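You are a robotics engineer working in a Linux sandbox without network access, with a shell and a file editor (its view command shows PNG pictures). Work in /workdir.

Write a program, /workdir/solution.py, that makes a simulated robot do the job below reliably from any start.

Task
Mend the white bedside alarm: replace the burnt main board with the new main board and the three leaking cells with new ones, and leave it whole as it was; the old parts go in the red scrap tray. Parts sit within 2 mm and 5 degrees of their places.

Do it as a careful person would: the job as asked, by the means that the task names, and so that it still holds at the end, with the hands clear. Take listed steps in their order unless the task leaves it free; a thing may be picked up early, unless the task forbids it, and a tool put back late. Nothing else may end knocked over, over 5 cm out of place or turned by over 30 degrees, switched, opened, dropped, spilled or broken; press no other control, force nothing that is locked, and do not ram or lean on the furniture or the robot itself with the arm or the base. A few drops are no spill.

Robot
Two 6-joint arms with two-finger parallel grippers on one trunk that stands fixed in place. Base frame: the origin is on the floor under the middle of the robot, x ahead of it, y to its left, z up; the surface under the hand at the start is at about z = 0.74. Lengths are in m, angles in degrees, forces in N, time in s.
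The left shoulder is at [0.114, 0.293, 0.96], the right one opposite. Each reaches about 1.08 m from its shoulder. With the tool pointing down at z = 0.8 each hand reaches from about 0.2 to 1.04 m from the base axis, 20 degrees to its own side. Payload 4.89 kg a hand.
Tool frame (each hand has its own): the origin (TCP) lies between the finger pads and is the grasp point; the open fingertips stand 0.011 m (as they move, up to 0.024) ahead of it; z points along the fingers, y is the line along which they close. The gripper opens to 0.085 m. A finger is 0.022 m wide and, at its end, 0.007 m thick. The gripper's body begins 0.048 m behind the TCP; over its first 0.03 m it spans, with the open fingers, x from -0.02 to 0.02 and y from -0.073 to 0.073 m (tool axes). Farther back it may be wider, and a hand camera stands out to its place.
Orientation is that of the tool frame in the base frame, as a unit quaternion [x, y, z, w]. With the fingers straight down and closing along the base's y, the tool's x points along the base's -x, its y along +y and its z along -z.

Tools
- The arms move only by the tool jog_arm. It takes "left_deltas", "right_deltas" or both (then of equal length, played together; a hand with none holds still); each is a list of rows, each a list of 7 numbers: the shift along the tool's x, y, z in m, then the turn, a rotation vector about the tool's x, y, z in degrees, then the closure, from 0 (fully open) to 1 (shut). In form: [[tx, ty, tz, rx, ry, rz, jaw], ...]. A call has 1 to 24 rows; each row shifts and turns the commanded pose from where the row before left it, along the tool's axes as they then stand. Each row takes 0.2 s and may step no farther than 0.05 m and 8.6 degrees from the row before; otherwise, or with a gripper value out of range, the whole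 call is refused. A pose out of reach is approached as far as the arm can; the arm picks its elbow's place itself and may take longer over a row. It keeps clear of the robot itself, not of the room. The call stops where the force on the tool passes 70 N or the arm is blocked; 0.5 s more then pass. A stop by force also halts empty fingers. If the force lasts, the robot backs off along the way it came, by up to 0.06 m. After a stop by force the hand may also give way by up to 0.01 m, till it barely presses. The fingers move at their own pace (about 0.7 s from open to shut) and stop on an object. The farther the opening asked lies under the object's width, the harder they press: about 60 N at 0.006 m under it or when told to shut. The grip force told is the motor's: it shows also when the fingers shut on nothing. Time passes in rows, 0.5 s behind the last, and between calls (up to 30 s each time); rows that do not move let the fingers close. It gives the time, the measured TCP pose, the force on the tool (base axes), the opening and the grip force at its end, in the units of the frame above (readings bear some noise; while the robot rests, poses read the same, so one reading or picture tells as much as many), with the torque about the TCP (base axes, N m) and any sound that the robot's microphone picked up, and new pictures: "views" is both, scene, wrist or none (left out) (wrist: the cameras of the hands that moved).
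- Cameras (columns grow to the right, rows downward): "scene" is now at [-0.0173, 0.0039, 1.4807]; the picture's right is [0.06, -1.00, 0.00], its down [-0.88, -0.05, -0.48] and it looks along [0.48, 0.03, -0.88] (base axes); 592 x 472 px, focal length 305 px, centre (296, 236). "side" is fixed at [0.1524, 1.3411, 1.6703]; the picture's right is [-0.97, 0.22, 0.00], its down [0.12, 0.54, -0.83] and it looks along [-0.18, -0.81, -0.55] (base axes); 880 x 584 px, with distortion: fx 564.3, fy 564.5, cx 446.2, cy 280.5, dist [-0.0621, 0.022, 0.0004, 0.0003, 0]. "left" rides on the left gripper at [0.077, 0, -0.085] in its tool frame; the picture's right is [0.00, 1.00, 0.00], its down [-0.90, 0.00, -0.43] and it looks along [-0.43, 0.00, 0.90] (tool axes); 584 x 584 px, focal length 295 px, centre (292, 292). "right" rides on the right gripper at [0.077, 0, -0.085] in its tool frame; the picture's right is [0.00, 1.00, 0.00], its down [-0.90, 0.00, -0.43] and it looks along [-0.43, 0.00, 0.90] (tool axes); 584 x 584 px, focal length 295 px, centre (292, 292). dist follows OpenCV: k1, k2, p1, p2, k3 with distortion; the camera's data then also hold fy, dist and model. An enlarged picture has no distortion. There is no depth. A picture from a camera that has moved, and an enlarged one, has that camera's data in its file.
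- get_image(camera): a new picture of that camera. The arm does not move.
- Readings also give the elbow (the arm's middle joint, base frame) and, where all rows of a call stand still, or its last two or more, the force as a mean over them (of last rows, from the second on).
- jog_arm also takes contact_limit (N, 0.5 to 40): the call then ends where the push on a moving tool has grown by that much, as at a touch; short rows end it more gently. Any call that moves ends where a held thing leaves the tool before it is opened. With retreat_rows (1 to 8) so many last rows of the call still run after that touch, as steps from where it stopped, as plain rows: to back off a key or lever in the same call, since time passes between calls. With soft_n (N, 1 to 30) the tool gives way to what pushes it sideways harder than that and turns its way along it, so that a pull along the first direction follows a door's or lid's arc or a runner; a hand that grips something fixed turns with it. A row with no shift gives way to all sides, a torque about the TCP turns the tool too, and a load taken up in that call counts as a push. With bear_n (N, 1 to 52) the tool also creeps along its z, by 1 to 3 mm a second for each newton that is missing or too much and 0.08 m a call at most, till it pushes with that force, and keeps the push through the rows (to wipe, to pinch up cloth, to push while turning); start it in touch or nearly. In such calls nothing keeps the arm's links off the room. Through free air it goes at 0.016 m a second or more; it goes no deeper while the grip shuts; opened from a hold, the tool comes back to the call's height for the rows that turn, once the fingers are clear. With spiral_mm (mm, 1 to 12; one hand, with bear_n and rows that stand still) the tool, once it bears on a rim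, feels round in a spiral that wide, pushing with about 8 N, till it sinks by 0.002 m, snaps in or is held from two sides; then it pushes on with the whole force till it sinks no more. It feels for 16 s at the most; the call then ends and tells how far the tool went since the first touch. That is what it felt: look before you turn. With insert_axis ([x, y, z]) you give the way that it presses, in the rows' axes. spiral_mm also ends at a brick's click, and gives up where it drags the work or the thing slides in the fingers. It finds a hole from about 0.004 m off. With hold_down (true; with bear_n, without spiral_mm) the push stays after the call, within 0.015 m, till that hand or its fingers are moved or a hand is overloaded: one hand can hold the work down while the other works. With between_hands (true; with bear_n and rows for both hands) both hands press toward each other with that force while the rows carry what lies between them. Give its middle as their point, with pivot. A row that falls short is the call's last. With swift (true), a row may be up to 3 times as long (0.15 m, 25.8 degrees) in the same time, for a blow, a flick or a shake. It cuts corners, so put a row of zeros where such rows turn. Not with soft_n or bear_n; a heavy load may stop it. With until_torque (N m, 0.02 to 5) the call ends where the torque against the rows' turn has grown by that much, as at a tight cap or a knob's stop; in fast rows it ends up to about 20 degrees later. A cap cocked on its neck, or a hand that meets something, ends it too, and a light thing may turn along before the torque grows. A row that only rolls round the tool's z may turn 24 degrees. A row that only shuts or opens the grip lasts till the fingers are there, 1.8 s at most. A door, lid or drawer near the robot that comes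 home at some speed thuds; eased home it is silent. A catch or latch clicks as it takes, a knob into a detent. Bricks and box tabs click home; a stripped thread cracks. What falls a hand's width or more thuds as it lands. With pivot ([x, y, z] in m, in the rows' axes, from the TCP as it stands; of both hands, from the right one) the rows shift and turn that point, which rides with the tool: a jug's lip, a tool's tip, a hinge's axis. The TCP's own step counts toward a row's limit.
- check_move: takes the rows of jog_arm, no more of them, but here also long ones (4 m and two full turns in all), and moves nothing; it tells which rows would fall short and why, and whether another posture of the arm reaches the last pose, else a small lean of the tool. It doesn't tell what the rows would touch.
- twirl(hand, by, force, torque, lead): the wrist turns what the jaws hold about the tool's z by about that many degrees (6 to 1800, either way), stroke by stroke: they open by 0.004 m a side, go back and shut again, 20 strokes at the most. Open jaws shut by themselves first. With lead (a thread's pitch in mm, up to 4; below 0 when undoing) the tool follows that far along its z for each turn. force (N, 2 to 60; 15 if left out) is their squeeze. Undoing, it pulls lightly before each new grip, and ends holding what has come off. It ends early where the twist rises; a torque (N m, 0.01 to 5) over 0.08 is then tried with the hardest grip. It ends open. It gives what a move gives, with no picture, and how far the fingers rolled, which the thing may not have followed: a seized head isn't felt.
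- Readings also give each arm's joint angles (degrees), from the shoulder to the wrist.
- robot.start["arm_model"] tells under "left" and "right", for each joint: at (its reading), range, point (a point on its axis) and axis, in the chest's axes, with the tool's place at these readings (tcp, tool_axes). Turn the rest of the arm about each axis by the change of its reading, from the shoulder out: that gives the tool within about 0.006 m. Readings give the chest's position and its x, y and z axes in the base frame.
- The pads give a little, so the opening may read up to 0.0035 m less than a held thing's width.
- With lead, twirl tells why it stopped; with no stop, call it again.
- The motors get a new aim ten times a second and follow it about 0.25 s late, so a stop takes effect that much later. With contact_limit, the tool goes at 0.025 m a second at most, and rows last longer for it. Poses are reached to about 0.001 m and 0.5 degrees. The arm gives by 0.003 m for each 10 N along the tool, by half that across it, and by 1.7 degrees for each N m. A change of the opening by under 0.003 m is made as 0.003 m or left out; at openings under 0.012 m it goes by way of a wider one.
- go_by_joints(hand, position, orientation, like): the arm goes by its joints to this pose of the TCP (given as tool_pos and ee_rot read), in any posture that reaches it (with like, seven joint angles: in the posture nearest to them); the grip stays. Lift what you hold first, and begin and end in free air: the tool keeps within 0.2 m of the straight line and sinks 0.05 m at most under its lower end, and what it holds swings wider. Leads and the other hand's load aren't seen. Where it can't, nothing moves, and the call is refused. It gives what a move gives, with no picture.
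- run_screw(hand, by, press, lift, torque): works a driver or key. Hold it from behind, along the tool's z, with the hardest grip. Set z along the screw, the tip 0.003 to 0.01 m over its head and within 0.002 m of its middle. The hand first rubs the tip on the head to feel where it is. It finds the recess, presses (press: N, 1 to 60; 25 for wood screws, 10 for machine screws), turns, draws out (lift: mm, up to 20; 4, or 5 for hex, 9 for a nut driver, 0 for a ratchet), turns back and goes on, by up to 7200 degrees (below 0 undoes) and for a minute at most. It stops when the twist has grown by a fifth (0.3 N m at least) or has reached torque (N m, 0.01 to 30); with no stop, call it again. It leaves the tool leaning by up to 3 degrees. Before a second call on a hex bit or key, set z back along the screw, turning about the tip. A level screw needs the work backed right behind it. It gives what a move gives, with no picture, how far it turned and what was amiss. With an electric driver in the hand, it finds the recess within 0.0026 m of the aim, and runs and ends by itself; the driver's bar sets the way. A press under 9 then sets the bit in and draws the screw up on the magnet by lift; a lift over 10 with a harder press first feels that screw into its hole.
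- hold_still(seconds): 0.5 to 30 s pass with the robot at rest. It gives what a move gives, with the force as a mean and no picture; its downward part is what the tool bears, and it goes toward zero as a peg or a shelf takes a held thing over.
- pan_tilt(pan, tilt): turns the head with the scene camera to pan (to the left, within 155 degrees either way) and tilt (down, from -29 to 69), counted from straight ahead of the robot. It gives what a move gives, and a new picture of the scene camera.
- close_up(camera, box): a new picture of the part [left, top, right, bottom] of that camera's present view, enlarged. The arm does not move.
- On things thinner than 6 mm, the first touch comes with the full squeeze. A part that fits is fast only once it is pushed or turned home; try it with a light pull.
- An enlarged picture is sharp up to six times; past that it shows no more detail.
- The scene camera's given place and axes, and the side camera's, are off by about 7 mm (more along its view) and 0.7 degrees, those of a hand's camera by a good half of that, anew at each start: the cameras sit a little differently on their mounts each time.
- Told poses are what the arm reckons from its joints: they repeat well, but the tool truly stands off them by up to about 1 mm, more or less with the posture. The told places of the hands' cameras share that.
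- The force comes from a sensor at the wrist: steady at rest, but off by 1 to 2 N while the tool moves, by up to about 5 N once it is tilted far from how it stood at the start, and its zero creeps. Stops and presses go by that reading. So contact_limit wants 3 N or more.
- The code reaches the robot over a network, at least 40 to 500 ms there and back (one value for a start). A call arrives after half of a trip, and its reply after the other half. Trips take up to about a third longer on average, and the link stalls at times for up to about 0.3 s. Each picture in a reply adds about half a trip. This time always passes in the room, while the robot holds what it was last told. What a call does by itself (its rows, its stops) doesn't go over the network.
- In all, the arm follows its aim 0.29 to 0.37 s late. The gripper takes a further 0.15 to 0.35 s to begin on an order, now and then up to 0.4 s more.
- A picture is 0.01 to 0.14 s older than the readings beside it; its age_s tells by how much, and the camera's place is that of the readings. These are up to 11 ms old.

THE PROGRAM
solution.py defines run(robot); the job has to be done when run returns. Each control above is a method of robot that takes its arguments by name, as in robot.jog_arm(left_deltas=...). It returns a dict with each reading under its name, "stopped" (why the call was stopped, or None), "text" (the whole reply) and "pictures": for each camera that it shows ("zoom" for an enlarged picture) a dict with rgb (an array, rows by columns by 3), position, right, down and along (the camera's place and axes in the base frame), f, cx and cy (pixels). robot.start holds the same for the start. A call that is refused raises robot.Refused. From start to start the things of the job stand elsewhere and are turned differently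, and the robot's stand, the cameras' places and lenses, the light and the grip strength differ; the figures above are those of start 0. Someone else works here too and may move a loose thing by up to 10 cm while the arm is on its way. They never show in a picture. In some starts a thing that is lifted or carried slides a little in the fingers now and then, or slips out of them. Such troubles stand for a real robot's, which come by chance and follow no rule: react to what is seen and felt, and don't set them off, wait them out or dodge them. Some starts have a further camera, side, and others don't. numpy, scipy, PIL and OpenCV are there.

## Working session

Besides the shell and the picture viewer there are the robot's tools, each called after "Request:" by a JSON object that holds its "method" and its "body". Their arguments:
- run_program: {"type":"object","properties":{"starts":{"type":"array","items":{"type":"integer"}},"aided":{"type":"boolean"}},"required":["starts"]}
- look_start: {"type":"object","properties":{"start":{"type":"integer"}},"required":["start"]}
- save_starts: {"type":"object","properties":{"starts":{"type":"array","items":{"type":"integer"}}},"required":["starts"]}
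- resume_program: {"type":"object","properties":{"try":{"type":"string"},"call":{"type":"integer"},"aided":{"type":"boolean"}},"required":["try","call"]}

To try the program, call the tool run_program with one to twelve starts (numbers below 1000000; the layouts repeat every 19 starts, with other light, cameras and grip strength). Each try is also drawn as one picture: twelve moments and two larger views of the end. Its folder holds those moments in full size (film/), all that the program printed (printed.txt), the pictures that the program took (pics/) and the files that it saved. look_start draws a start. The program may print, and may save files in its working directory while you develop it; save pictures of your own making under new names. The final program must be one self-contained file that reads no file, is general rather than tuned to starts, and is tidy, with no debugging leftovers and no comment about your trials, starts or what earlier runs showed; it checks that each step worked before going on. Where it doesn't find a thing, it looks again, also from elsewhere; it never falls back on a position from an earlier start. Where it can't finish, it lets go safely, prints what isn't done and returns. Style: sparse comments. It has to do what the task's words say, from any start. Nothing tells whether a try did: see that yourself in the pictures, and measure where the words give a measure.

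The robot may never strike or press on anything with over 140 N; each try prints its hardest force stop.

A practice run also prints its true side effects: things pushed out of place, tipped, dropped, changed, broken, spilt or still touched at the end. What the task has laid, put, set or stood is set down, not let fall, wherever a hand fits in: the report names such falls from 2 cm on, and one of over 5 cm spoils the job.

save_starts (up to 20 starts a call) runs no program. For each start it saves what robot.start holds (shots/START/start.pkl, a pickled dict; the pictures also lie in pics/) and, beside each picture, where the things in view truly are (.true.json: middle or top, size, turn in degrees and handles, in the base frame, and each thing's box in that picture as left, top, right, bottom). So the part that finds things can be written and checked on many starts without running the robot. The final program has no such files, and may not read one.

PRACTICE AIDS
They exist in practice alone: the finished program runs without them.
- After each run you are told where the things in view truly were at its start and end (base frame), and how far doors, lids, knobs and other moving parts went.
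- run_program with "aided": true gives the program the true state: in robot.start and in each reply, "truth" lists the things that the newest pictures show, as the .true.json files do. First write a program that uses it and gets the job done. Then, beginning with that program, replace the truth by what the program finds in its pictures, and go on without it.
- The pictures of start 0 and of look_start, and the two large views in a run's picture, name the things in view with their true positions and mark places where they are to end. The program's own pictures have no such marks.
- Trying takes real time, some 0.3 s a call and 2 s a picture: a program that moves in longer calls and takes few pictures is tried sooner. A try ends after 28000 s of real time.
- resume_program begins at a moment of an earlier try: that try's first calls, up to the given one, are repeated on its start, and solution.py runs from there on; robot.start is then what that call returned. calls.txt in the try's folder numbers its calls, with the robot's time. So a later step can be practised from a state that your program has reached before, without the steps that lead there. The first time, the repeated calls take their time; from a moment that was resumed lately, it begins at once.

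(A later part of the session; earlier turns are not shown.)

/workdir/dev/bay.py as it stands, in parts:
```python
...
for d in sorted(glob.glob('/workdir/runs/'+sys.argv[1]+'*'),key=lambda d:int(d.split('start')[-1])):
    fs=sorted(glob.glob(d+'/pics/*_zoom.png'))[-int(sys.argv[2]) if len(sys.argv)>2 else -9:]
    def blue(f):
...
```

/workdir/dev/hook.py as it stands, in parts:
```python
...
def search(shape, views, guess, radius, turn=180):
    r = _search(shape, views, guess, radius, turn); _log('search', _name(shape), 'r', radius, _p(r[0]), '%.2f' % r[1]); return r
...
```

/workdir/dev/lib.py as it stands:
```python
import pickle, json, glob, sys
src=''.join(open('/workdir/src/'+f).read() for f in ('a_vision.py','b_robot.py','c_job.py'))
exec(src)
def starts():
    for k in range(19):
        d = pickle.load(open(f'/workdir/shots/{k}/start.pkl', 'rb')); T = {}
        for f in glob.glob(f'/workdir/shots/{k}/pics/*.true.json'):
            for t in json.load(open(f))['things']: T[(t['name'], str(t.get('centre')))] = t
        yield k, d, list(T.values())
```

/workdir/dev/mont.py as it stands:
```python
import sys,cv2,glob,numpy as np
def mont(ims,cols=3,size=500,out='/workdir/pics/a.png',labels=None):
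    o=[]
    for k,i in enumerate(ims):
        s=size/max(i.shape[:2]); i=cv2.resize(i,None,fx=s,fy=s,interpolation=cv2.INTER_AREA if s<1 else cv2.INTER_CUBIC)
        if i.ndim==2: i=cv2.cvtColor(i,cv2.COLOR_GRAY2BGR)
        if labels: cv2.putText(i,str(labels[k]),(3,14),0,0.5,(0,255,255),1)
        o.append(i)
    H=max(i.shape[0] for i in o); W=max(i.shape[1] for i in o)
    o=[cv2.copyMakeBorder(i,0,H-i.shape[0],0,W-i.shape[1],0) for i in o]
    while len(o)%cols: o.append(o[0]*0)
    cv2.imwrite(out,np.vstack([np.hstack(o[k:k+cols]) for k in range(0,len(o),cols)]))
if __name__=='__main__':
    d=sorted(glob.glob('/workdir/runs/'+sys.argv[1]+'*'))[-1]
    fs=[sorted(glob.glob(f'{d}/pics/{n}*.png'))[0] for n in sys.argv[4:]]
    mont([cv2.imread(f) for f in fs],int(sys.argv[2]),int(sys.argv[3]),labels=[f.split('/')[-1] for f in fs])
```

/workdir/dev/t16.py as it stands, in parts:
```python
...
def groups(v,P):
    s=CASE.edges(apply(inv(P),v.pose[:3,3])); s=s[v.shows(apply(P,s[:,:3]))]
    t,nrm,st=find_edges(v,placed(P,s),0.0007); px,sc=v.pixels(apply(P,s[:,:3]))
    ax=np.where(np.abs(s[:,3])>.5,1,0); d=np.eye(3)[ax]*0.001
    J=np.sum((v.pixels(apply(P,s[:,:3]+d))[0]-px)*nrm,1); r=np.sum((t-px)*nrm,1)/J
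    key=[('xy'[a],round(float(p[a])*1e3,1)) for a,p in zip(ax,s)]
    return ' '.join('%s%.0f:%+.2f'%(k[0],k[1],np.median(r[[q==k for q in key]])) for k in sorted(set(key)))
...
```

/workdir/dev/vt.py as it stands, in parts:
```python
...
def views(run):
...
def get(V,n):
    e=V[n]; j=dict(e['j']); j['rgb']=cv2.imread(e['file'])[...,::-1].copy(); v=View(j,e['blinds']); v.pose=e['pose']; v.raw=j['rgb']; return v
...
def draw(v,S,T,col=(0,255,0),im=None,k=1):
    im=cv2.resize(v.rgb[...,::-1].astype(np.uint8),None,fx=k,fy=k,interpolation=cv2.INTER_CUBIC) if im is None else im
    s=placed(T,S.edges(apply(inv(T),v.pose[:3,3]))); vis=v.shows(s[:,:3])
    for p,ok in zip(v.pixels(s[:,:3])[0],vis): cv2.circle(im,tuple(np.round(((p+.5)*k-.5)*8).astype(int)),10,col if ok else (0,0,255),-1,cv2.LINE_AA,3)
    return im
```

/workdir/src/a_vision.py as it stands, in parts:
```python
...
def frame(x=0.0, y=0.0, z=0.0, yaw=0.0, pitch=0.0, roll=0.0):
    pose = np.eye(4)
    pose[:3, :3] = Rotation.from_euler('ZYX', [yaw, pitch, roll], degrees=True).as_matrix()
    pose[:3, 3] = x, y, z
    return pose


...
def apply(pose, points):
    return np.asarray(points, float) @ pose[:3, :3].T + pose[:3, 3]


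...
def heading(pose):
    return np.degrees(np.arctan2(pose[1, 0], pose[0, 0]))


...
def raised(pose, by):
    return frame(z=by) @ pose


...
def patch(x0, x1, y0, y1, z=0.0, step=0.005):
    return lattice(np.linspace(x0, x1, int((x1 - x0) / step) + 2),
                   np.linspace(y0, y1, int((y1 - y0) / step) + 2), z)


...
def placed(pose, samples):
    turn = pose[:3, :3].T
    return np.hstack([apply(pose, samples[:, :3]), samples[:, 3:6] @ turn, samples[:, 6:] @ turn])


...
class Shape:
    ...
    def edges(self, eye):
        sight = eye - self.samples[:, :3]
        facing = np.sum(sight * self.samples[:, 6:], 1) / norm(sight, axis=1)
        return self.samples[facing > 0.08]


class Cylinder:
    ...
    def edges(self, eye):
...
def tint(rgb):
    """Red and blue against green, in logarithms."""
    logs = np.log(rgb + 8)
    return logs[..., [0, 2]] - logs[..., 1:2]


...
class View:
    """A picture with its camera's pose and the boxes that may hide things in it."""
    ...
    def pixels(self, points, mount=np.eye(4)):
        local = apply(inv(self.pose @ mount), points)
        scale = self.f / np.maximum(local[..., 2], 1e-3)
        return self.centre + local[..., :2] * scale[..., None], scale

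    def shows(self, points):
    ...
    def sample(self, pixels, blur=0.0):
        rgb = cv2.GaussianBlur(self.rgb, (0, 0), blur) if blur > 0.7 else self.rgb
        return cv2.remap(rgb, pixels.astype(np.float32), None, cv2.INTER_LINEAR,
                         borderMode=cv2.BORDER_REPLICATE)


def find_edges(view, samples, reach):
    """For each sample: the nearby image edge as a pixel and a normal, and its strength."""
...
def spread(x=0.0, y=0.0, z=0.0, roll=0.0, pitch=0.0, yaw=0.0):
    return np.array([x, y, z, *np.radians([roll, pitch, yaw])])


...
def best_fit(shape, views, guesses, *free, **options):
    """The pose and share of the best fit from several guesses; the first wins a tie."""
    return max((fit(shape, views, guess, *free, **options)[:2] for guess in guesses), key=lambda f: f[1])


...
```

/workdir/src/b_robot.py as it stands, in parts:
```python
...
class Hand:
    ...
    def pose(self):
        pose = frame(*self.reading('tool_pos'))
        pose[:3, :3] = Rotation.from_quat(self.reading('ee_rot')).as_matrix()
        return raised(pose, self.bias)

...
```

```bash
cd /workdir/dev; cat > cast2.py <<'E'
from vt import *
seen={}
for d in sorted(glob.glob('/workdir/runs/0*')):
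    k=int(d.split('start')[-1])
    fs=sorted(f for f in glob.glob(d+'/pics/*_scene.png') if '000_' not in f)
    zs=sorted(glob.glob(d+'/pics/*_zoom.png'))
    if not fs or len(zs)<8 or k in seen: continue
    def load(f):
        j=json.load(open(f[:-4]+'.json')); j['rgb']=cv2.imread(f)[...,::-1].copy(); return View(j)
    v=load(fs[0]); c0=v.cast.copy()
    mat,score=search(MAT,[v],frame(0.5,0.1,0.751,-90),0.3,60)
    P=apply(mat,patch(-.3,.3,-.14,.14,step=.01)); t=np.median(tint(v.sample(v.pixels(P)[0][None])[0]),0)-MAT_TINT
    z=[load(f).cast for f in zs[:3]]; r=load(zs[5]).cast
    seen[k]=(c0,t,score,z,r)
    print(k,'scene est',c0.round(2),'true',t.round(2),'score %.2f'%score,'zoom err',[np.abs(a-t).max().round(2).item() for a in z],'right',r.round(2),'b-r %.2f %.2f'%(t[1]-t[0],r[1]-r[0]),flush=True)
E
timeout 560 python3 cast2.py | cut -c1-150
```

```text
0 scene est [ 0.07 -0.04] true [ 0.07 -0.05] score 0.28 zoom err [0.03, 0.03, 0.02] right [0. 0.] b-r -0.12 0.00
1 scene est [-0.02  0.1 ] true [-0.09  0.1 ] score 0.34 zoom err [0.02, 0.02, 0.01] right [0.02 0.07] b-r 0.20 0.05
12 scene est [-0.01  0.01] true [-0.02  0.01] score 0.52 zoom err [0.01, 0.01, 0.02] right [ 0.   -0.03] b-r 0.03 -0.04
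14 scene est [0.   0.01] true [-0.05  0.01] score 0.66 zoom err [0.02, 0.02, 0.01] right [ 0.02 -0.07] b-r 0.06 -0.09
2 scene est [ 0.1  -0.06] true [ 0.08 -0.06] score 0.64 zoom err [0.01, 0.01, 0.01] right [ 0.06 -0.03] b-r -0.15 -0.09
3 scene est [ 0.05 -0.05] true [ 0.05 -0.06] score 0.43 zoom err [0.02, 0.01, 0.02] right [ 0.02 -0.04] b-r -0.10 -0.06
7 scene est [0.01 0.  ] true [0. 0.] score 0.63 zoom err [0.01, 0.01, 0.02] right [-0.04  0.01] b-r -0.00 0.05
4 scene est [-0.01 -0.01] true [-0.   -0.01] score 0.68 zoom err [0.01, 0.01, 0.02] right [-0.01 -0.  ] b-r -0.01 0.00
15 scene est [ 0.08 -0.04] true [ 0.08 -0.04] score 0.39 zoom err [0.02, 0.01, 0.02] right [ 0.06 -0.04] b-r -0.12 -0.09
17 scene est [ 0.01 -0.07] true [ 0.02 -0.14] score 0.22 zoom err [0.16, 0.15, 0.12] right [-0.02  0.06] b-r -0.16 0.08
8 scene est [-0.04  0.04] true [-0.05  0.04] score 0.54 zoom err [0.02, 0.01, 0.01] right [-0.06  0.06] b-r 0.09 0.12
10 scene est [ 0.01 -0.  ] true [ 0.01 -0.  ] score 0.36 zoom err [0.02, 0.02, 0.03] right [ 0.03 -0.03] b-r -0.01 -0.06
11 scene est [ 0.03 -0.03] true [ 0.01 -0.03] score 0.38 zoom err [0.01, 0.02, 0.01] right [0.   0.03] b-r -0.04 0.02
5 scene est [ 0.02 -0.04] true [ 0.02 -0.04] score 0.33 zoom err [0.01, 0.01, 0.02] right [ 0.04 -0.05] b-r -0.06 -0.09
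6 scene est [0.04 0.04] true [-0.02  0.06] score 0.75 zoom err [0.01, 0.01, 0.02] right [-0.04  0.08] b-r 0.08 0.12
9 scene est [0.01 0.05] true [-0.06  0.05] score 0.55 zoom err [0.01, 0.01, 0.02] right [-0.07  0.05] b-r 0.11 0.12
13 scene est [-0.   -0.01] true [-0.01 -0.01] score 0.39 zoom err [0.02, 0.02, 0.02] right [-0.06  0.03] b-r 0.00 0.08
16 scene est [0.02 0.02] true [0.02 0.03] score 0.38 zoom err [0.03, 0.02, 0.03] right [-0.04  0.06] b-r 0.00 0.10
18 scene est [ 0.05 -0.01] true [ 0.05 -0.02] score 0.32 zoom err [0.02, 0.02, 0.03] right [0.01 0.  ] b-r -0.07 -0.01
19 scene est [ 0.03 -0.01] true [ 0.02 -0.01] score 0.43 zoom err [0.02, 0.02, 0.02] right [-0.05  0.04] b-r -0.04 0.09
21 scene est [0.01 0.01] true [0.01 0.01] score 0.43 zoom err [0.01, 0.01, 0.02] right [-0.    0.02] b-r -0.00 0.03
23 scene est [-0.02  0.06] true [-0.03  0.07] score 0.40 zoom err [0.02, 0.01, 0.01] right [-0.    0.06] b-r 0.10 0.07
27 scene est [ 0.06 -0.02] true [ 0.07 -0.02] score 0.55 zoom err [0.02, 0.02, 0.03] right [0.02 0.  ] b-r -0.08 -0.02
35 scene est [0.05 0.  ] true [0.01 0.02] score 0.49 zoom err [0.02, 0.01, 0.01] right [-0.    0.07] b-r 0.01 0.07
38 scene est [0.01 0.  ] true [-0.  0.] score 0.63 zoom err [0.03, 0.02, 0.03] right [-0.    0.01] b-r 0.00 0.01
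39 scene est [-0.    0.02] true [-0.01  0.02] score 0.38 zoom err [0.01, 0.01, 0.02] right [0.02 0.01] b-r 0.02 -0.01
40 scene est [0.02 0.06] true [-0.1   0.06] score 0.68 zoom err [0.02, 0.01, 0.01] right [-0.    0.03] b-r 0.16 0.03
41 scene est [0.01 0.02] true [0.   0.03] score 0.41 zoom err [0.02, 0.02, 0.03] right [-0.    0.02] b-r 0.02 0.03
42 scene est [-0.  0.] true [-0.02  0.01] score 0.71 zoom err [0.01, 0.01, 0.01] right [-0.01 -0.01] b-r 0.03 0.01
43 scene est [ 0.08 -0.03] true [ 0.09 -0.03] score 0.70 zoom err [0.02, 0.01, 0.02] right [ 0.04 -0.02] b-r -0.12 -0.06
44 scene est [ 0.01 -0.02] true [ 0.01 -0.02] score 0.70 zoom err [0.02, 0.02, 0.03] right [-0.01  0.01] b-r -0.02 0.02
45 scene est [-0.01  0.06] true [-0.03  0.06] score 0.49 zoom err [0.01, 0.02, 0.02] right [-0.08  0.12] b-r 0.10 0.20
46 scene est [0.02 0.02] true [0.   0.03] score 0.53 zoom err [0.01, 0.02, 0.02] right [0.02 0.03] b-r 0.03 0.01
47 scene est [0.02 0.01] true [0.02 0.  ] score 0.35 zoom err [0.02, 0.02, 0.03] right [0.04 0.  ] b-r -0.02 -0.03
48 scene est [ 0.04 -0.  ] true [-0.    0.02] score 0.36 zoom err [0.02, 0.02, 0.01] right [-0.04  0.02] b-r 0.02 0.06
49 scene est [0.01 0.02] true [0.   0.03] score 0.48 zoom err [0.02, 0.02, 0.02] right [-0.07  0.08] b-r 0.03 0.15
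50 scene est [ 0.01 -0.01] true [ 0.02 -0.01] score 0.58 zoom err [0.02, 0.01, 0.02] right [ 0. -0.] b-r -0.03 -0.01
51 scene est [ 0.05 -0.02] true [ 0.04 -0.02] score 0.29 zoom err [0.02, 0.02, 0.01] right [0.02 0.01] b-r -0.06 -0.01
52 scene est [-0.02  0.03] true [-0.02  0.03] score 0.45 zoom err [0.02, 0.02, 0.02] right [-0.02  0.07] b-r 0.05 0.09
53 scene est [ 0.05 -0.02] true [ 0.03 -0.02] score 0.66 zoom err [0.01, 0.02, 0.02] right [0. 0.] b-r -0.05 0.00
54 scene est [0.05 0.08] true [-0.03  0.08] score 0.47 zoom err [0.02, 0.01, 0.01] right [-0.03  0.09] b-r 0.11 0.12
55 scene est [-0.02 -0.  ] true [-0.03  0.01] score 0.74 zoom err [0.01, 0.02, 0.01] right [ 0.14 -0.06] b-r 0.04 -0.21
56 scene est [-0.01  0.04] true [-0.02  0.04] score 0.65 zoom err [0.03, 0.02, 0.03] right [0.02 0.01] b-r 0.06 -0.00
100 scene est [ 0.03 -0.06] true [ 0.03 -0.07] score 0.31 zoom err [0.01, 0.01, 0.01] right [ 0.07 -0.06] b-r -0.10 -0.12
101 scene est [-0.03 -0.01] true [-0.03 -0.01] score 0.39 zoom err [0.01, 0.01, 0.01] right [ 0.04 -0.03] b-r 0.02 -0.06
102 scene est [ 0.04 -0.01] true [ 0.02 -0.01] score 0.55 zoom err [0.01, 0.01, 0.02] right [-0.01  0.  ] b-r -0.04 0.01
103 scene est [0.04 0.01] true [0.04 0.02] score 0.59 zoom err [0.02, 0.02, 0.03] right [0.03 0.  ] b-r -0.03 -0.03
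104 scene est [-0.03 -0.01] true [-0.03 -0.  ] score 0.72 zoom err [0.01, 0.01, 0.02] right [-0.04  0.02] b-r 0.03 0.06
105 scene est [-0.01  0.02] true [-0.01  0.01] score 0.32 zoom err [0.02, 0.01, 0.02] right [ 0.04 -0.  ] b-r 0.02 -0.05
106 scene est [0.03 0.03] true [0.03 0.03] score 0.31 zoom err [0.02, 0.02, 0.02] right [0.01 0.05] b-r 0.00 0.04
107 scene est [ 0.03 -0.01] true [ 0.02 -0.01] score 0.51 zoom err [0.01, 0.01, 0.02] right [-0.02  0.03] b-r -0.03 0.05
108 scene est [0.04 0.07] true [-0.03  0.07] score 0.60 zoom err [0.02, 0.02, 0.02] right [-0.02  0.06] b-r 0.10 0.08
109 scene est [0.01 0.03] true [-0.    0.04] score 0.51 zoom err [0.02, 0.02, 0.0] right [-0.03  0.06] b-r 0.04 0.09
110 scene est [ 0.01 -0.02] true [-0.   -0.01] score 0.75 zoom err [0.01, 0.01, 0.02] right [ 0.04 -0.03] b-r -0.01 -0.07
111 scene est [0.02 0.  ] true [0.01 0.  ] score 0.52 zoom err [0.01, 0.02, 0.02] right [-0.01  0.02] b-r -0.01 0.03
112 scene est [-0.    0.01] true [-0.    0.01] score 0.37 zoom err [0.01, 0.01, 0.01] right [0.02 0.01] b-r 0.01 -0.01
113 scene est [ 0.06 -0.02] true [ 0.06 -0.02] score 0.45 zoom err [0.02, 0.02, 0.04] right [ 0.06 -0.04] b-r -0.08 -0.10
114 scene est [ 0.02 -0.03] true [ 0.02 -0.04] score 0.54 zoom err [0.01, 0.01, 0.02] right [0. 0.] b-r -0.06 0.00
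115 scene est [ 0.   -0.02] true [ 0.   -0.02] score 0.65 zoom err [0.01, 0.01, 0.02] right [ 0.03 -0.01] b-r -0.02 -0.04
116 scene est [ 0.06 -0.03] true [ 0.07 -0.03] score 0.76 zoom err [0.01, 0.02, 0.02] right [0.03 0.  ] b-r -0.10 -0.03
117 scene est [0.01 0.03] true [-0.01  0.05] score 0.64 zoom err [0.01, 0.02, 0.03] right [-0.04  0.07] b-r 0.06 0.11
118 scene est [ 0.03 -0.05] true [ 0.04 -0.05] score 0.50 zoom err [0.02, 0.01, 0.02] right [-0.16  0.08] b-r -0.08 0.24
121 scene est [ 0.06 -0.06] true [ 0.06 -0.06] score 0.52 zoom err [0.02, 0.01, 0.02] right [-0.03 -0.01] b-r -0.12 0.02
```

```bash
cd /workdir/dev; ls -d ../runs/*start17 ../runs/*start55 ../runs/*start36 2>/dev/null; cat > t.py <<'E'
from vt import *
ims=[];labs=[]
for d in sorted(glob.glob('/workdir/runs/*start17'))[:2]+sorted(glob.glob('/workdir/runs/*start55'))[:1]+sorted(glob.glob('/workdir/runs/*start100'))[:1]:
    f=sorted(f for f in glob.glob(d+'/pics/*_scene.png') if '000_' not in f)[0]
    j=json.load(open(f[:-4]+'.json')); j['rgb']=cv2.imread(f)[...,::-1].copy(); v=View(j)
    import time; t=time.time()
    mat,score=search(MAT,[v],frame(0.5,0.1,0.751,-90),0.3,60); print(d,score,time.time()-t,mat[:2,3],heading(mat))
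    ims.append(draw(v,MAT,mat)); labs.append(d[-12:])
mont(ims,2,700,labels=labs)
E
python3 t.py
```

```text
../runs/025_start17
../runs/044_start55
/workdir/runs/025_start17 0.21857026 0.25174951553344727 [0.44  0.185] -87.6
/workdir/runs/044_start55 0.73989064 0.244734525680542 [0.48  0.185] -89.99999999999999
/workdir/runs/045_start100 0.31002304 0.23720312118530273 [0.395 0.08 ] -88.79999999999998
```

View /workdir/pics/a.png

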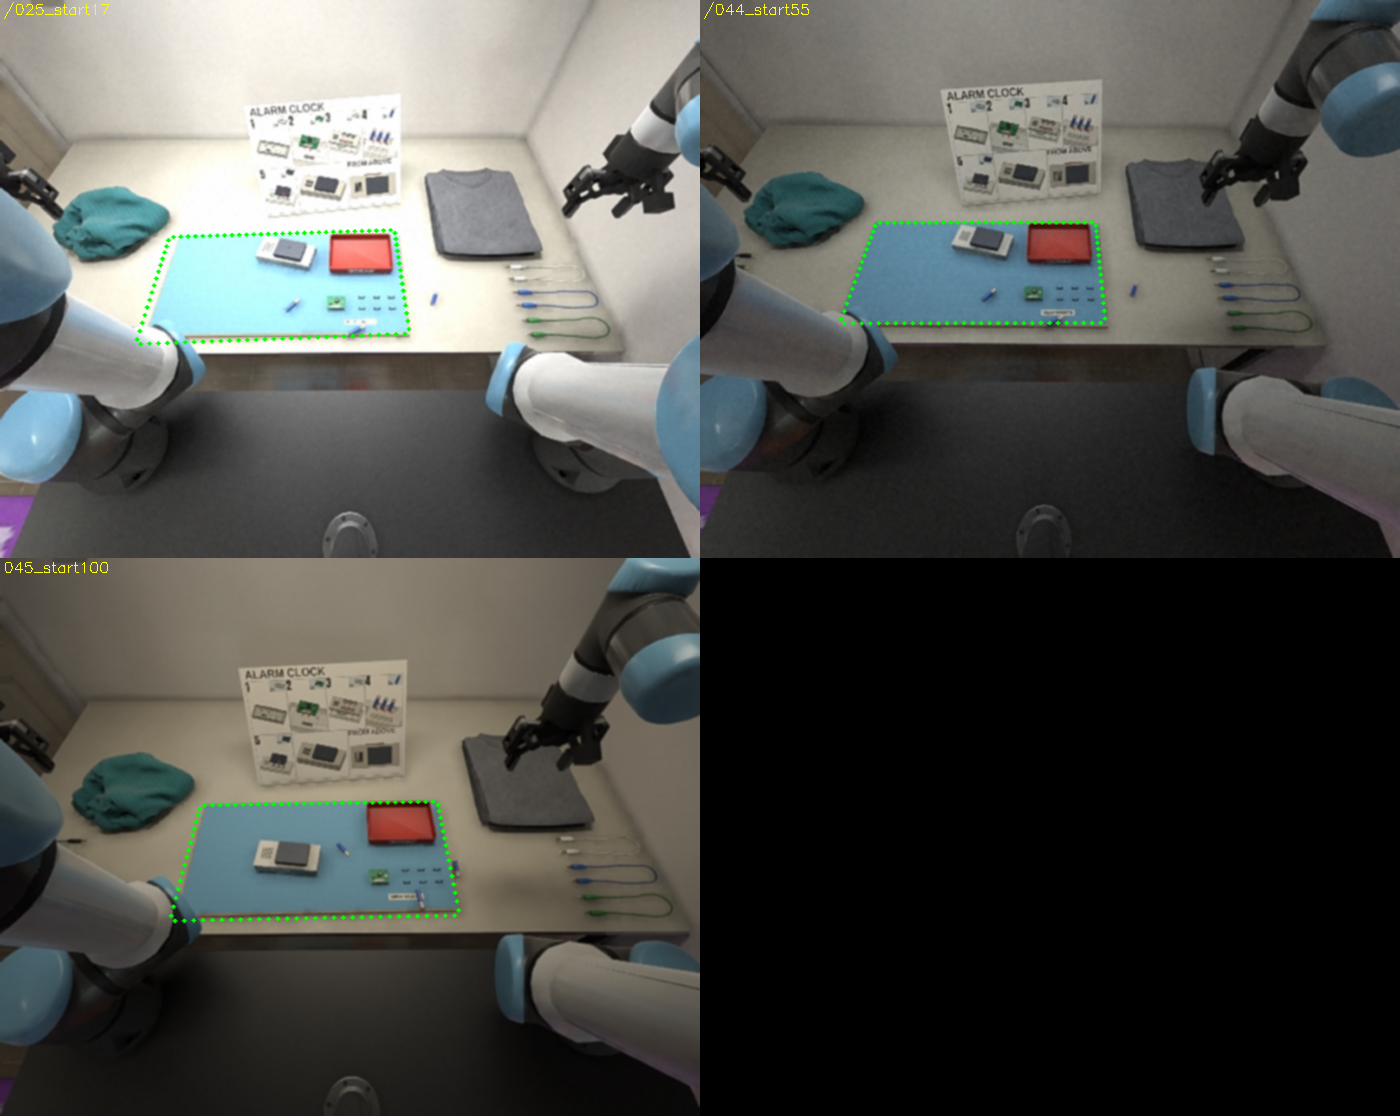

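```bash
cd /workdir; python3 - <<'E'
import glob,re,collections
import numpy as np
D=collections.defaultdict(list)
for f in sorted(glob.glob('/workdir/runs/04[2-9]*/log.txt')):
    run=f.split('/')[-2]; L=open(f).read().splitlines(); step=0
    for i,l in enumerate(L):
        if 'STEP' in l: step=int(l.split()[3])
        m=re.search(r'spot (\w+) clock (\w+)',l)
        if m:
            a=re.search(r'fit (\w+) \(.*\) (\S+)/',L[i-1]); b=re.search(r'\) (\S+)$',L[i-2])
            if a and b and not(run=='049_start110' and step>8): D[(a[1],m[1],step if a[1]=='CLOSED_CLOCK' or step==12 else '')].append((float(a[2]),float(b[1]),m[2],run[4:],l.split()[0]))
for k,v in D.items():
    ok=[x for x in v if x[2]=='True']
    print(k,len(ok),'share',np.percentile([x[0] for x in ok],[0,5,25,50]).round(2),'score',np.percentile([x[1] for x in ok],[0,5,50]).round(2))
    print('    low',[x for x in ok if x[0]<0.84][:8]); print('    False',[(x[0],x[1],x[3],x[4]) for x in v if x[2]!='True'][:10])
E
grep -h "calibrate" runs/049_start118/log.txt | cut -c1-200; grep -h "fit " runs/049_start118/log.txt | cut -c1-140 | head -40
```

```text
('CLOSED_CLOCK', 'right', 1) 39 share [0.78 0.8  0.93 0.99] score [0.55 0.59 0.81]
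    low [(0.83, 0.57, 'True', 'start40', '42'), (0.82, 0.55, 'True', 'start46', '42'), (0.78, 0.81, 'True', 'start115', '49'), (0.8, 0.59, 'True', 'start116', '42'), (0.79, 0.65, 'True', 'start118', '42')]
    False []
('CLOSED_CLOCK', 'left', 1) 30 share [0.89 0.91 0.96 0.98] score [0.88 0.88 0.9 ]
    low []
    False []
('OPEN_BAY', 'left', '') 68 share [0.8  0.89 0.96 0.99] score [0.87 0.89 0.91]
    low [(0.8, 0.91, 'True', 'start38', '145')]
    False []
('OPEN_BAY', 'right', '') 210 share [0.82 0.91 0.98 1.  ] score [0.39 0.41 0.5 ]
    low [(0.82, 0.41, 'True', 'start56', '280')]
    False [(0.52, 0.23, 'start41', '299')]
('CASE', 'left', '') 30 share [0.8  0.91 0.99 1.  ] score [0.81 0.82 0.85]
    low [(0.8, 0.87, 'True', 'start114', '175')]
    False []
('CASE', 'right', '') 95 share [0.77 0.8  0.89 0.97] score [0.25 0.27 0.43]
    low [(0.82, 0.69, 'True', 'start38', '180'), (0.81, 0.71, 'True', 'start39', '165'), (0.8, 0.71, 'True', 'start40', '177'), (0.79, 0.71, 'True', 'start41', '171'), (0.79, 0.69, 'True', 'start44', '168'), (0.78, 0.69, 'True', 'start45', '165'), (0.82, 0.68, 'True', 'start48', '167'), (0.77, 0.68, 'True', 'start49', '165')]
    False []
('OPEN_BAY', 'right', 12) 34 share [0.85 0.87 0.91 0.98] score [0.26 0.26 0.27]
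    low []
    False []
('CLOSED_CLOCK', 'right', 13) 38 share [0.73 0.74 0.9  0.96] score [0.54 0.58 0.88]
    low [(0.73, 0.54, 'True', 'start40', '352'), (0.76, 0.57, 'True', 'start46', '356'), (0.74, 0.6, 'True', 'start116', '427'), (0.73, 0.63, 'True', 'start118', '389')]
    False [(0.68, 0.63, 'start118', '387')]
   6    6.3   > calibrate right
  22   43.5   = calibrate floor 0.7505 bias 0.0000 mount [ 4.86 -4.89 -7.45] [ 0.17 -0.4  -0.12] clock (0.3435 0.0769 0.7505 y-78.7 p-0.0)
  23   47.8   > calibrate left
  39   73.9   = calibrate floor 0.7505 bias -0.0003 mount [-3.73  1.84  1.56] [0.22 0.44 0.19] clock (0.3446 0.0765 0.7505 y-78.7 p-0.0)
  22   43.5    fit shape (0.3435 0.0768 0.7505 y-78.8 p-0.0) 0.96/0.95 ~ clock front case [0.345, 0.077, 0.759] -79.0 0
  39   73.9    fit CLOSED_CLOCK (0.3446 0.0765 0.7505 y-78.7 p-0.0) 1.00/1.00 ~ clock front case [0.345, 0.077, 0.759] -79.0 0
  42   81.8      fit CLOSED_CLOCK (0.3431 0.0764 0.7505 y-78.7 p-0.0) 0.79/0.79 ~ clock front case [0.345, 0.077, 0.759] -79.0 0
  44   83.9     fit CLOSED_CLOCK (0.3430 0.0767 0.7505 y-78.7 p-0.0) 0.79/0.79 ~ clock front case [0.345, 0.077, 0.759] -79.0 0
  55  108.2     fit CLOSED_CLOCK (0.3459 0.0760 0.7505 y-102.9 p-0.0) 0.96/0.66 ~ clock front case [0.347, 0.075, 0.759] -103.0 0
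  63  121.9    fit CLOSED_CLOCK (0.3460 0.0763 0.7505 y-103.1 p-0.0) 0.98/0.64 ~ clock front case [0.348, 0.075, 0.759] -103.0 0
  80  162.7     fit OPEN_BAY (0.3472 0.0755 0.7505 y-102.9 p-0.0) 0.99/0.65 ~ clock front case [0.348, 0.075, 0.759] -103.0 0
  88  177.4    fit OPEN_BAY (0.3475 0.0753 0.7505 y-103.2 p-0.0) 0.98/0.60 ~ clock front case [0.349, 0.074, 0.759] -103.0 0
 106  216.5     fit OPEN_BAY (0.3482 0.0743 0.7505 y-102.7 p-0.0) 0.99/0.65 ~ clock front case [0.349, 0.074, 0.759] -103.0 0
 113  229.1    fit OPEN_BAY (0.3488 0.0749 0.7505 y-102.9 p-0.0) 0.99/0.99 ~ clock front case [0.351, 0.074, 0.759] -103.0 0
 131  267.1     fit OPEN_BAY (0.3492 0.0742 0.7505 y-102.6 p-0.0) 1.00/0.66 ~ clock front case [0.35, 0.073, 0.759] -103.0 0
 137  278.9    fit OPEN_BAY (0.3498 0.0744 0.7505 y-102.5 p-0.0) 1.00/0.58 ~ clock front case [0.351, 0.073, 0.759] -103.0 0
 156  318.1    fit OPEN_BAY (0.3488 0.0734 0.7505 y-102.4 p-0.0) 1.00/0.72 ~ clock front case [0.35, 0.073, 0.759] -103.0 0
 160  324.7    fit OPEN_BAY (0.3480 0.0736 0.7505 y-102.5 p-0.0) 0.98/0.98 ~ clock front case [0.35, 0.073, 0.759] -103.0 0
 181  373.2     fit CASE (0.3490 0.0735 0.7505 y-102.0 p-0.0) 0.99/0.70 ~ clock front case [0.35, 0.073, 0.759] -102.0 0
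 188  386.4    fit CASE (0.3482 0.0720 0.7505 y-102.3 p-0.0) 0.80/0.56 ~ clock front case [0.35, 0.072, 0.759] -102.0 0
 207  421.7  STEP 7 fit the new board
 212  426.9     fit NEW_BOARD (0.3488 -0.0507 0.7591 y-93.6 p-0.0) 1.00/0.71 ~ new main board [0.349, -0.051, 0.764] -94.0 0
 218  437.5    fit CASE (0.3477 0.0724 0.7505 y-102.4 p-0.0) 0.97/0.76 ~ clock front case [0.35, 0.072, 0.759] -102.0 0
 230  453.6  STEP 8 fit the back shell
 235  459.6     fit SHELL (0.5327 0.2211 0.7510 y-102.3 p0.5) 0.84/0.79 ~ clock back shell [0.533, 0.221, 0.765] -102.0 0
 241  470.7    fit CASE (0.3486 0.0730 0.7505 y-102.4 p-0.0) 0.88/0.68 ~ clock front case [0.35, 0.073, 0.759] -102.0 0
 258  493.6  STEP 9 fit new cell 1
 264  503.9     fit NEW_CELL (0.2704 -0.1809 0.7565 y63.3 p-0.5) 1.00/1.00 ~ new cell [0.27, -0.182, 0.756] 153.0 0
 269  515.2    fit OPEN_BAY (0.3479 0.0735 0.7505 y-102.4 p-0.0) 1.00/1.00 ~ clock front case [0.35, 0.072, 0.759] -102.0 0
 279  528.0  STEP 10 fit new cell 2
 284  535.7     fit NEW_CELL (0.4759 -0.1281 0.7562 y-30.7 p0.2) 1.00/1.00 ~ new cell [0.476, -0.128, 0.756] 59.0 0
 290  549.4    fit OPEN_BAY (0.3476 0.0737 0.7505 y-102.3 p-0.0) 1.00/0.66 ~ clock front case [0.35, 0.073, 0.759] -102.0 0
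 300  561.8  STEP 11 fit new cell 3
 305  568.6     fit NEW_CELL (0.3989 -0.0647 0.7577 y41.1 p-0.8) 1.00/0.91 ~ new cell [0.397, -0.066, 0.756] 131.0 0
 310  580.3    fit OPEN_BAY (0.3462 0.0734 0.7505 y-102.3 p-0.0) 0.89/0.89 ~ clock front case [0.349, 0.072, 0.759] -102.0 0
 318  590.7  STEP 12 fit the lid
 335  611.6     fit LID (0.4164 -0.1907 0.7509 y176.4 p-0.0) 0.98/0.98 ~ battery bay lid [0.417, -0.192, 0.758] 176.0 0
 341  623.5    fit OPEN_BAY (0.3473 0.0723 0.7505 y-102.5 p-0.0) 0.91/0.62 ~ clock front case [0.349, 0.072, 0.759] -102.0 0
 348  630.9    fit OPEN_BAY (0.3470 0.0727 0.7505 y-102.5 p-0.0) 0.88/0.88 ~ clock front case [0.349, 0.072, 0.759] -102.0 0
 363  652.7     fit LID (0.4062 0.1958 0.7505 y-102.4 p-0.0) 0.99/0.99 ~ battery bay lid [0.407, 0.196, 0.758] -103.0 0
 369  663.4    fit OPEN_BAY (0.3470 0.0730 0.7505 y-102.8 p-0.0) 0.89/0.89 ~ clock front case [0.349, 0.073, 0.759] -103.0 0
 384  681.4    fit CLOSED_CLOCK (0.3472 0.0745 0.7505 y-102.7 p-0.0) 0.88/0.43 ~ clock front case [0.349, 0.073, 0.759] -103.0 0
 387  684.8       fit CLOSED_CLOCK (0.3467 0.0745 0.7505 y-102.7 p-0.0) 0.68/0.68 ~ clock front case [0.349, 0.073, 0.759] -103.0 0
 389  684.8       fit CLOSED_CLOCK (0.3466 0.0740 0.7505 y-102.7 p-0.0) 0.73/0.38 ~ clock front case [0.349, 0.073, 0.759] -103.0 0
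```

```bash
cd /workdir/dev; cat > t.py <<'E'
from vt import *
ims=[];labs=[]
for run,n,S,T in (('049_start118',387,CLOSED_CLOCK,frame(0.3467,0.0745,0.7505,-102.7)),('049_start118',42,CLOSED_CLOCK,frame(0.3431,0.0764,0.7505,-78.7)),('049_start118',341,OPEN_BAY,frame(0.3473,0.0723,0.7505,-102.5)),('049_start118',188,CASE,frame(0.3482,0.0720,0.7505,-102.3))):
    V=views(run); v=get(V,n); T,sh,_=fit(S,[v],T,reach=0.0012); print(sh)
    s=placed(T,S.edges(apply(inv(T),v.pose[:3,3]))); s=s[v.shows(s[:,:3])]
    tg,nm,st=find_edges(v,s,0.0008); px,sc=v.pixels(s[:,:3]); miss=np.sum((px-tg)*nm,1)/sc
    k=1.5; im=cv2.resize(v.raw[...,::-1],None,fx=k,fy=k,interpolation=cv2.INTER_CUBIC)
    for p,m,t in zip(px,miss,st):
        col=(0,255,255) if (t/.06)**2<.3 else (0,255,0) if abs(m)<.0005 else (0,0,255)
        cv2.circle(im,tuple(np.round(((p+.5)*k-.5)*8).astype(int)),14,col,-1,cv2.LINE_AA,3)
    ims.append(im); labs.append(f'{n}')
mont(ims,2,850,labels=labs)
E
python3 t.py
```

```text
0.6794908062234795
0.7852385238523852
0.90625
0.8005518491063339
```

View /workdir/pics/a.png

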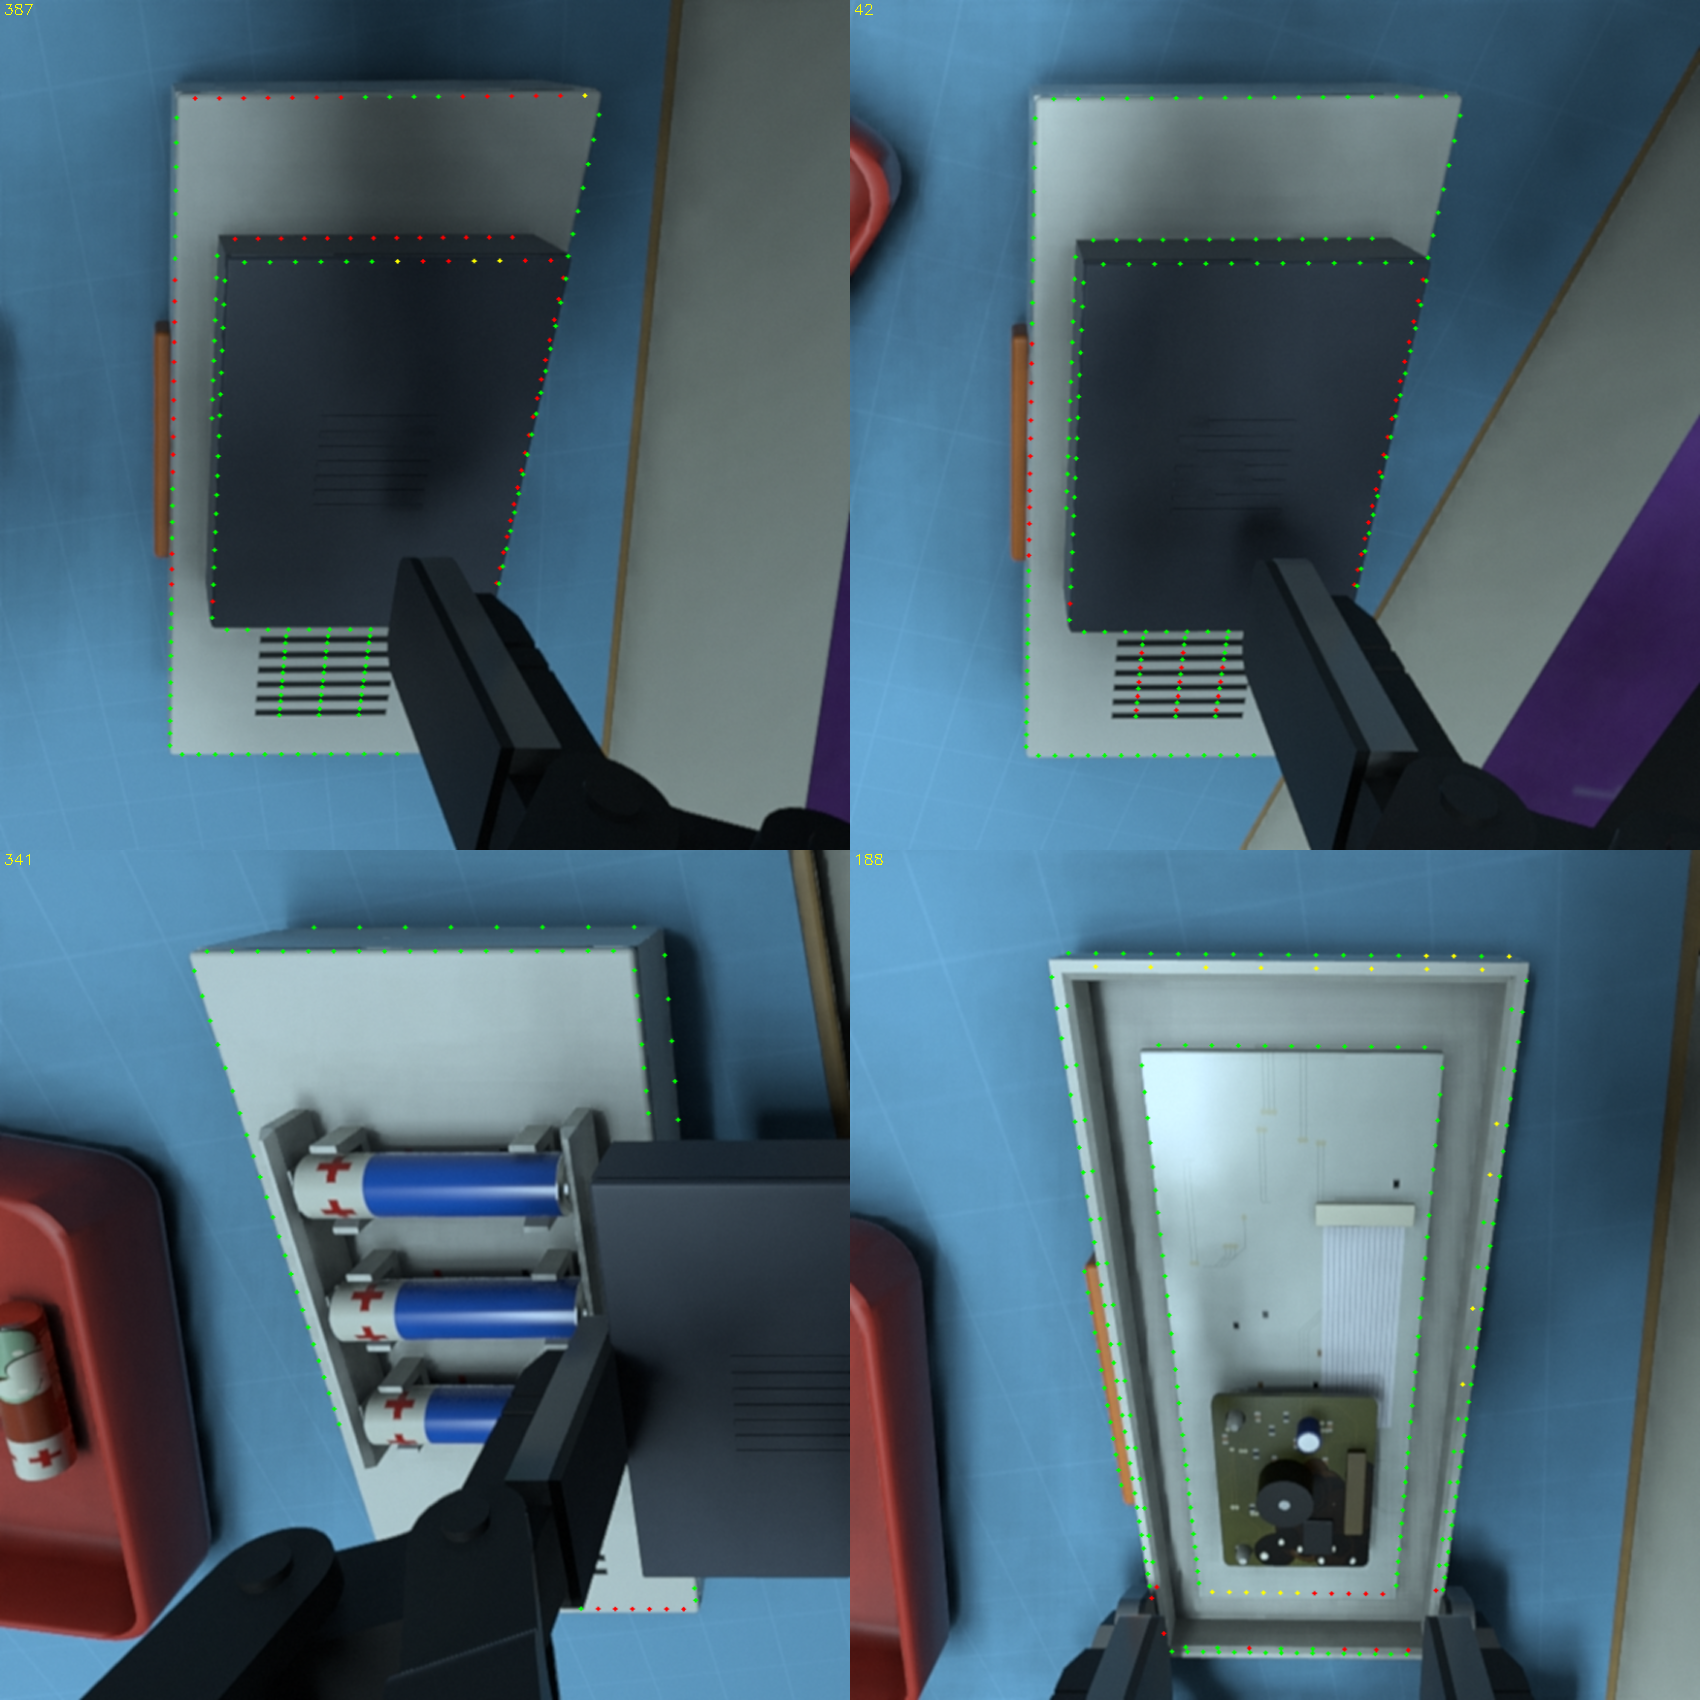

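```bash
cd /workdir/dev; cat > zfree.py <<'E'
from vt import *
import re,collections
R=collections.defaultdict(list)
for d in sorted(glob.glob('/workdir/runs/04[249]*')):
    run=d.split('/')[-1]; V=views(run); L=open(d+'/log.txt').read().splitlines(); step=0
    for i,l in enumerate(L):
        if 'STEP' in l: step=int(l.split()[3])
        m=re.search(r'spot right clock True',l)
        if not m or (run.endswith('110') and step>8): continue
        a=re.search(r'fit (\w+) \((\S+) (\S+) (\S+) y(\S+) p',L[i-1]); n=int(l.split()[0])
        if not a or n not in V: continue
        t=[t for t in V[n]['truth'] if t['name']=='clock front case']
        if not t: continue
        S=globals()[a[1]]; T=frame(*map(float,a.groups()[1:])); v=get(V,n); c=np.array(t[0]['centre'])
        row=[]
        for sz in (0,0.0005,0.002):
            P,sh=best_fit(S,[v],[raised(T,z) for z in ((0,-0.001,0.001) if sz else (0,))],LEVEL+spread(z=sz),reach=0.0012)
            row+= [*(apply(inv(P),c)[:2]*1e3),sh,(P[2,3]-T[2,3])*1e3]
        R[(a[1],min(step,9) if step<12 else step)].append(row+[int(run.split('start')[1])])
pickle.dump(dict(R),open('zfree.pkl','wb'))
for k,v in sorted(R.items(),key=lambda e:e[0][1]):
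    a=np.array(v); print(k,len(a))
    for j in (0,4,8): print('    x %.2f+-%.2f y %.2f+-%.2f share min %.2f p10 %.2f  dz %.2f+-%.2f'%(a[:,j].mean(),a[:,j].std(),a[:,j+1].mean(),a[:,j+1].std(),a[:,j+2].min(),np.percentile(a[:,j+2],10),a[:,j+3].mean(),a[:,j+3].std()))
E
timeout 570 python3 zfree.py
```

```text
('CLOSED_CLOCK', 1) 38
    x 0.11+-0.54 y 1.99+-0.42 share min 0.76 p10 0.81  dz 0.00+-0.00
    x -0.04+-0.61 y 1.98+-0.42 share min 0.85 p10 0.90  dz 0.21+-0.29
    x -0.05+-0.62 y 1.98+-0.42 share min 0.85 p10 0.90  dz 0.23+-0.33
('OPEN_BAY', 2) 29
    x 0.36+-0.47 y 1.79+-0.49 share min 0.94 p10 0.96  dz 0.00+-0.00
    x 0.37+-0.47 y 1.77+-0.50 share min 0.95 p10 0.96  dz -0.07+-0.17
    x 0.37+-0.46 y 1.77+-0.50 share min 0.94 p10 0.96  dz -0.07+-0.20
('OPEN_BAY', 3) 29
    x 0.29+-0.45 y 1.65+-0.39 share min 0.95 p10 0.96  dz 0.00+-0.00
    x 0.30+-0.45 y 1.63+-0.40 share min 0.96 p10 0.96  dz -0.09+-0.14
    x 0.30+-0.45 y 1.63+-0.40 share min 0.95 p10 0.96  dz -0.09+-0.15
('OPEN_BAY', 4) 29
    x 0.21+-0.49 y 1.66+-0.41 share min 0.95 p10 0.96  dz 0.00+-0.00
    x 0.22+-0.49 y 1.63+-0.41 share min 0.96 p10 0.96  dz -0.09+-0.18
    x 0.22+-0.49 y 1.62+-0.41 share min 0.96 p10 0.96  dz -0.09+-0.18
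('OPEN_BAY', 5) 29
    x 0.53+-0.65 y 1.80+-0.40 share min 0.86 p10 0.97  dz 0.00+-0.00
    x 0.80+-0.53 y 1.82+-0.40 share min 1.00 p10 1.00  dz -0.29+-0.21
    x 0.83+-0.52 y 1.82+-0.40 share min 1.00 p10 1.00  dz -0.31+-0.23
('CASE', 6) 31
    x -0.01+-0.91 y 1.95+-0.45 share min 0.75 p10 0.77  dz 0.00+-0.00
    x -0.11+-0.92 y 1.92+-0.44 share min 0.66 p10 0.81  dz 0.59+-0.18
    x -0.11+-0.92 y 1.92+-0.44 share min 0.65 p10 0.77  dz 0.63+-0.17
('CASE', 7) 31
    x -0.19+-0.49 y 1.89+-0.36 share min 0.95 p10 0.96  dz 0.00+-0.00
    x -0.10+-0.49 y 1.88+-0.35 share min 0.96 p10 0.97  dz 0.54+-0.14
    x -0.10+-0.49 y 1.88+-0.35 share min 0.96 p10 0.97  dz 0.59+-0.14
('CASE', 8) 30
    x -0.09+-0.44 y 1.17+-0.38 share min 0.87 p10 0.89  dz 0.00+-0.00
    x -0.10+-0.45 y 1.69+-0.36 share min 0.97 p10 0.99  dz 0.60+-0.28
    x -0.10+-0.45 y 1.77+-0.36 share min 0.96 p10 0.99  dz 0.71+-0.28
('OPEN_BAY', 9) 84
    x 0.34+-0.44 y 1.96+-0.75 share min 0.82 p10 0.90  dz 0.00+-0.00
    x 0.24+-0.44 y 2.02+-0.75 share min 0.82 p10 0.92  dz 0.19+-0.16
    x 0.24+-0.44 y 2.03+-0.75 share min 0.82 p10 0.92  dz 0.20+-0.17
('OPEN_BAY', 12) 33
    x 0.05+-0.44 y 1.73+-0.50 share min 0.85 p10 0.88  dz 0.00+-0.00
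    x 0.04+-0.45 y 1.80+-0.54 share min 0.89 p10 0.90  dz 0.11+-0.29
    x 0.05+-0.44 y 1.73+-0.49 share min 0.85 p10 0.89  dz 0.01+-0.30
('CLOSED_CLOCK', 13) 37
    x 0.25+-0.44 y 1.98+-0.46 share min 0.73 p10 0.81  dz 0.00+-0.00
    x 0.04+-0.42 y 1.96+-0.45 share min 0.88 p10 0.89  dz 0.28+-0.23
    x 0.03+-0.43 y 1.95+-0.45 share min 0.87 p10 0.89  dz 0.31+-0.26
```

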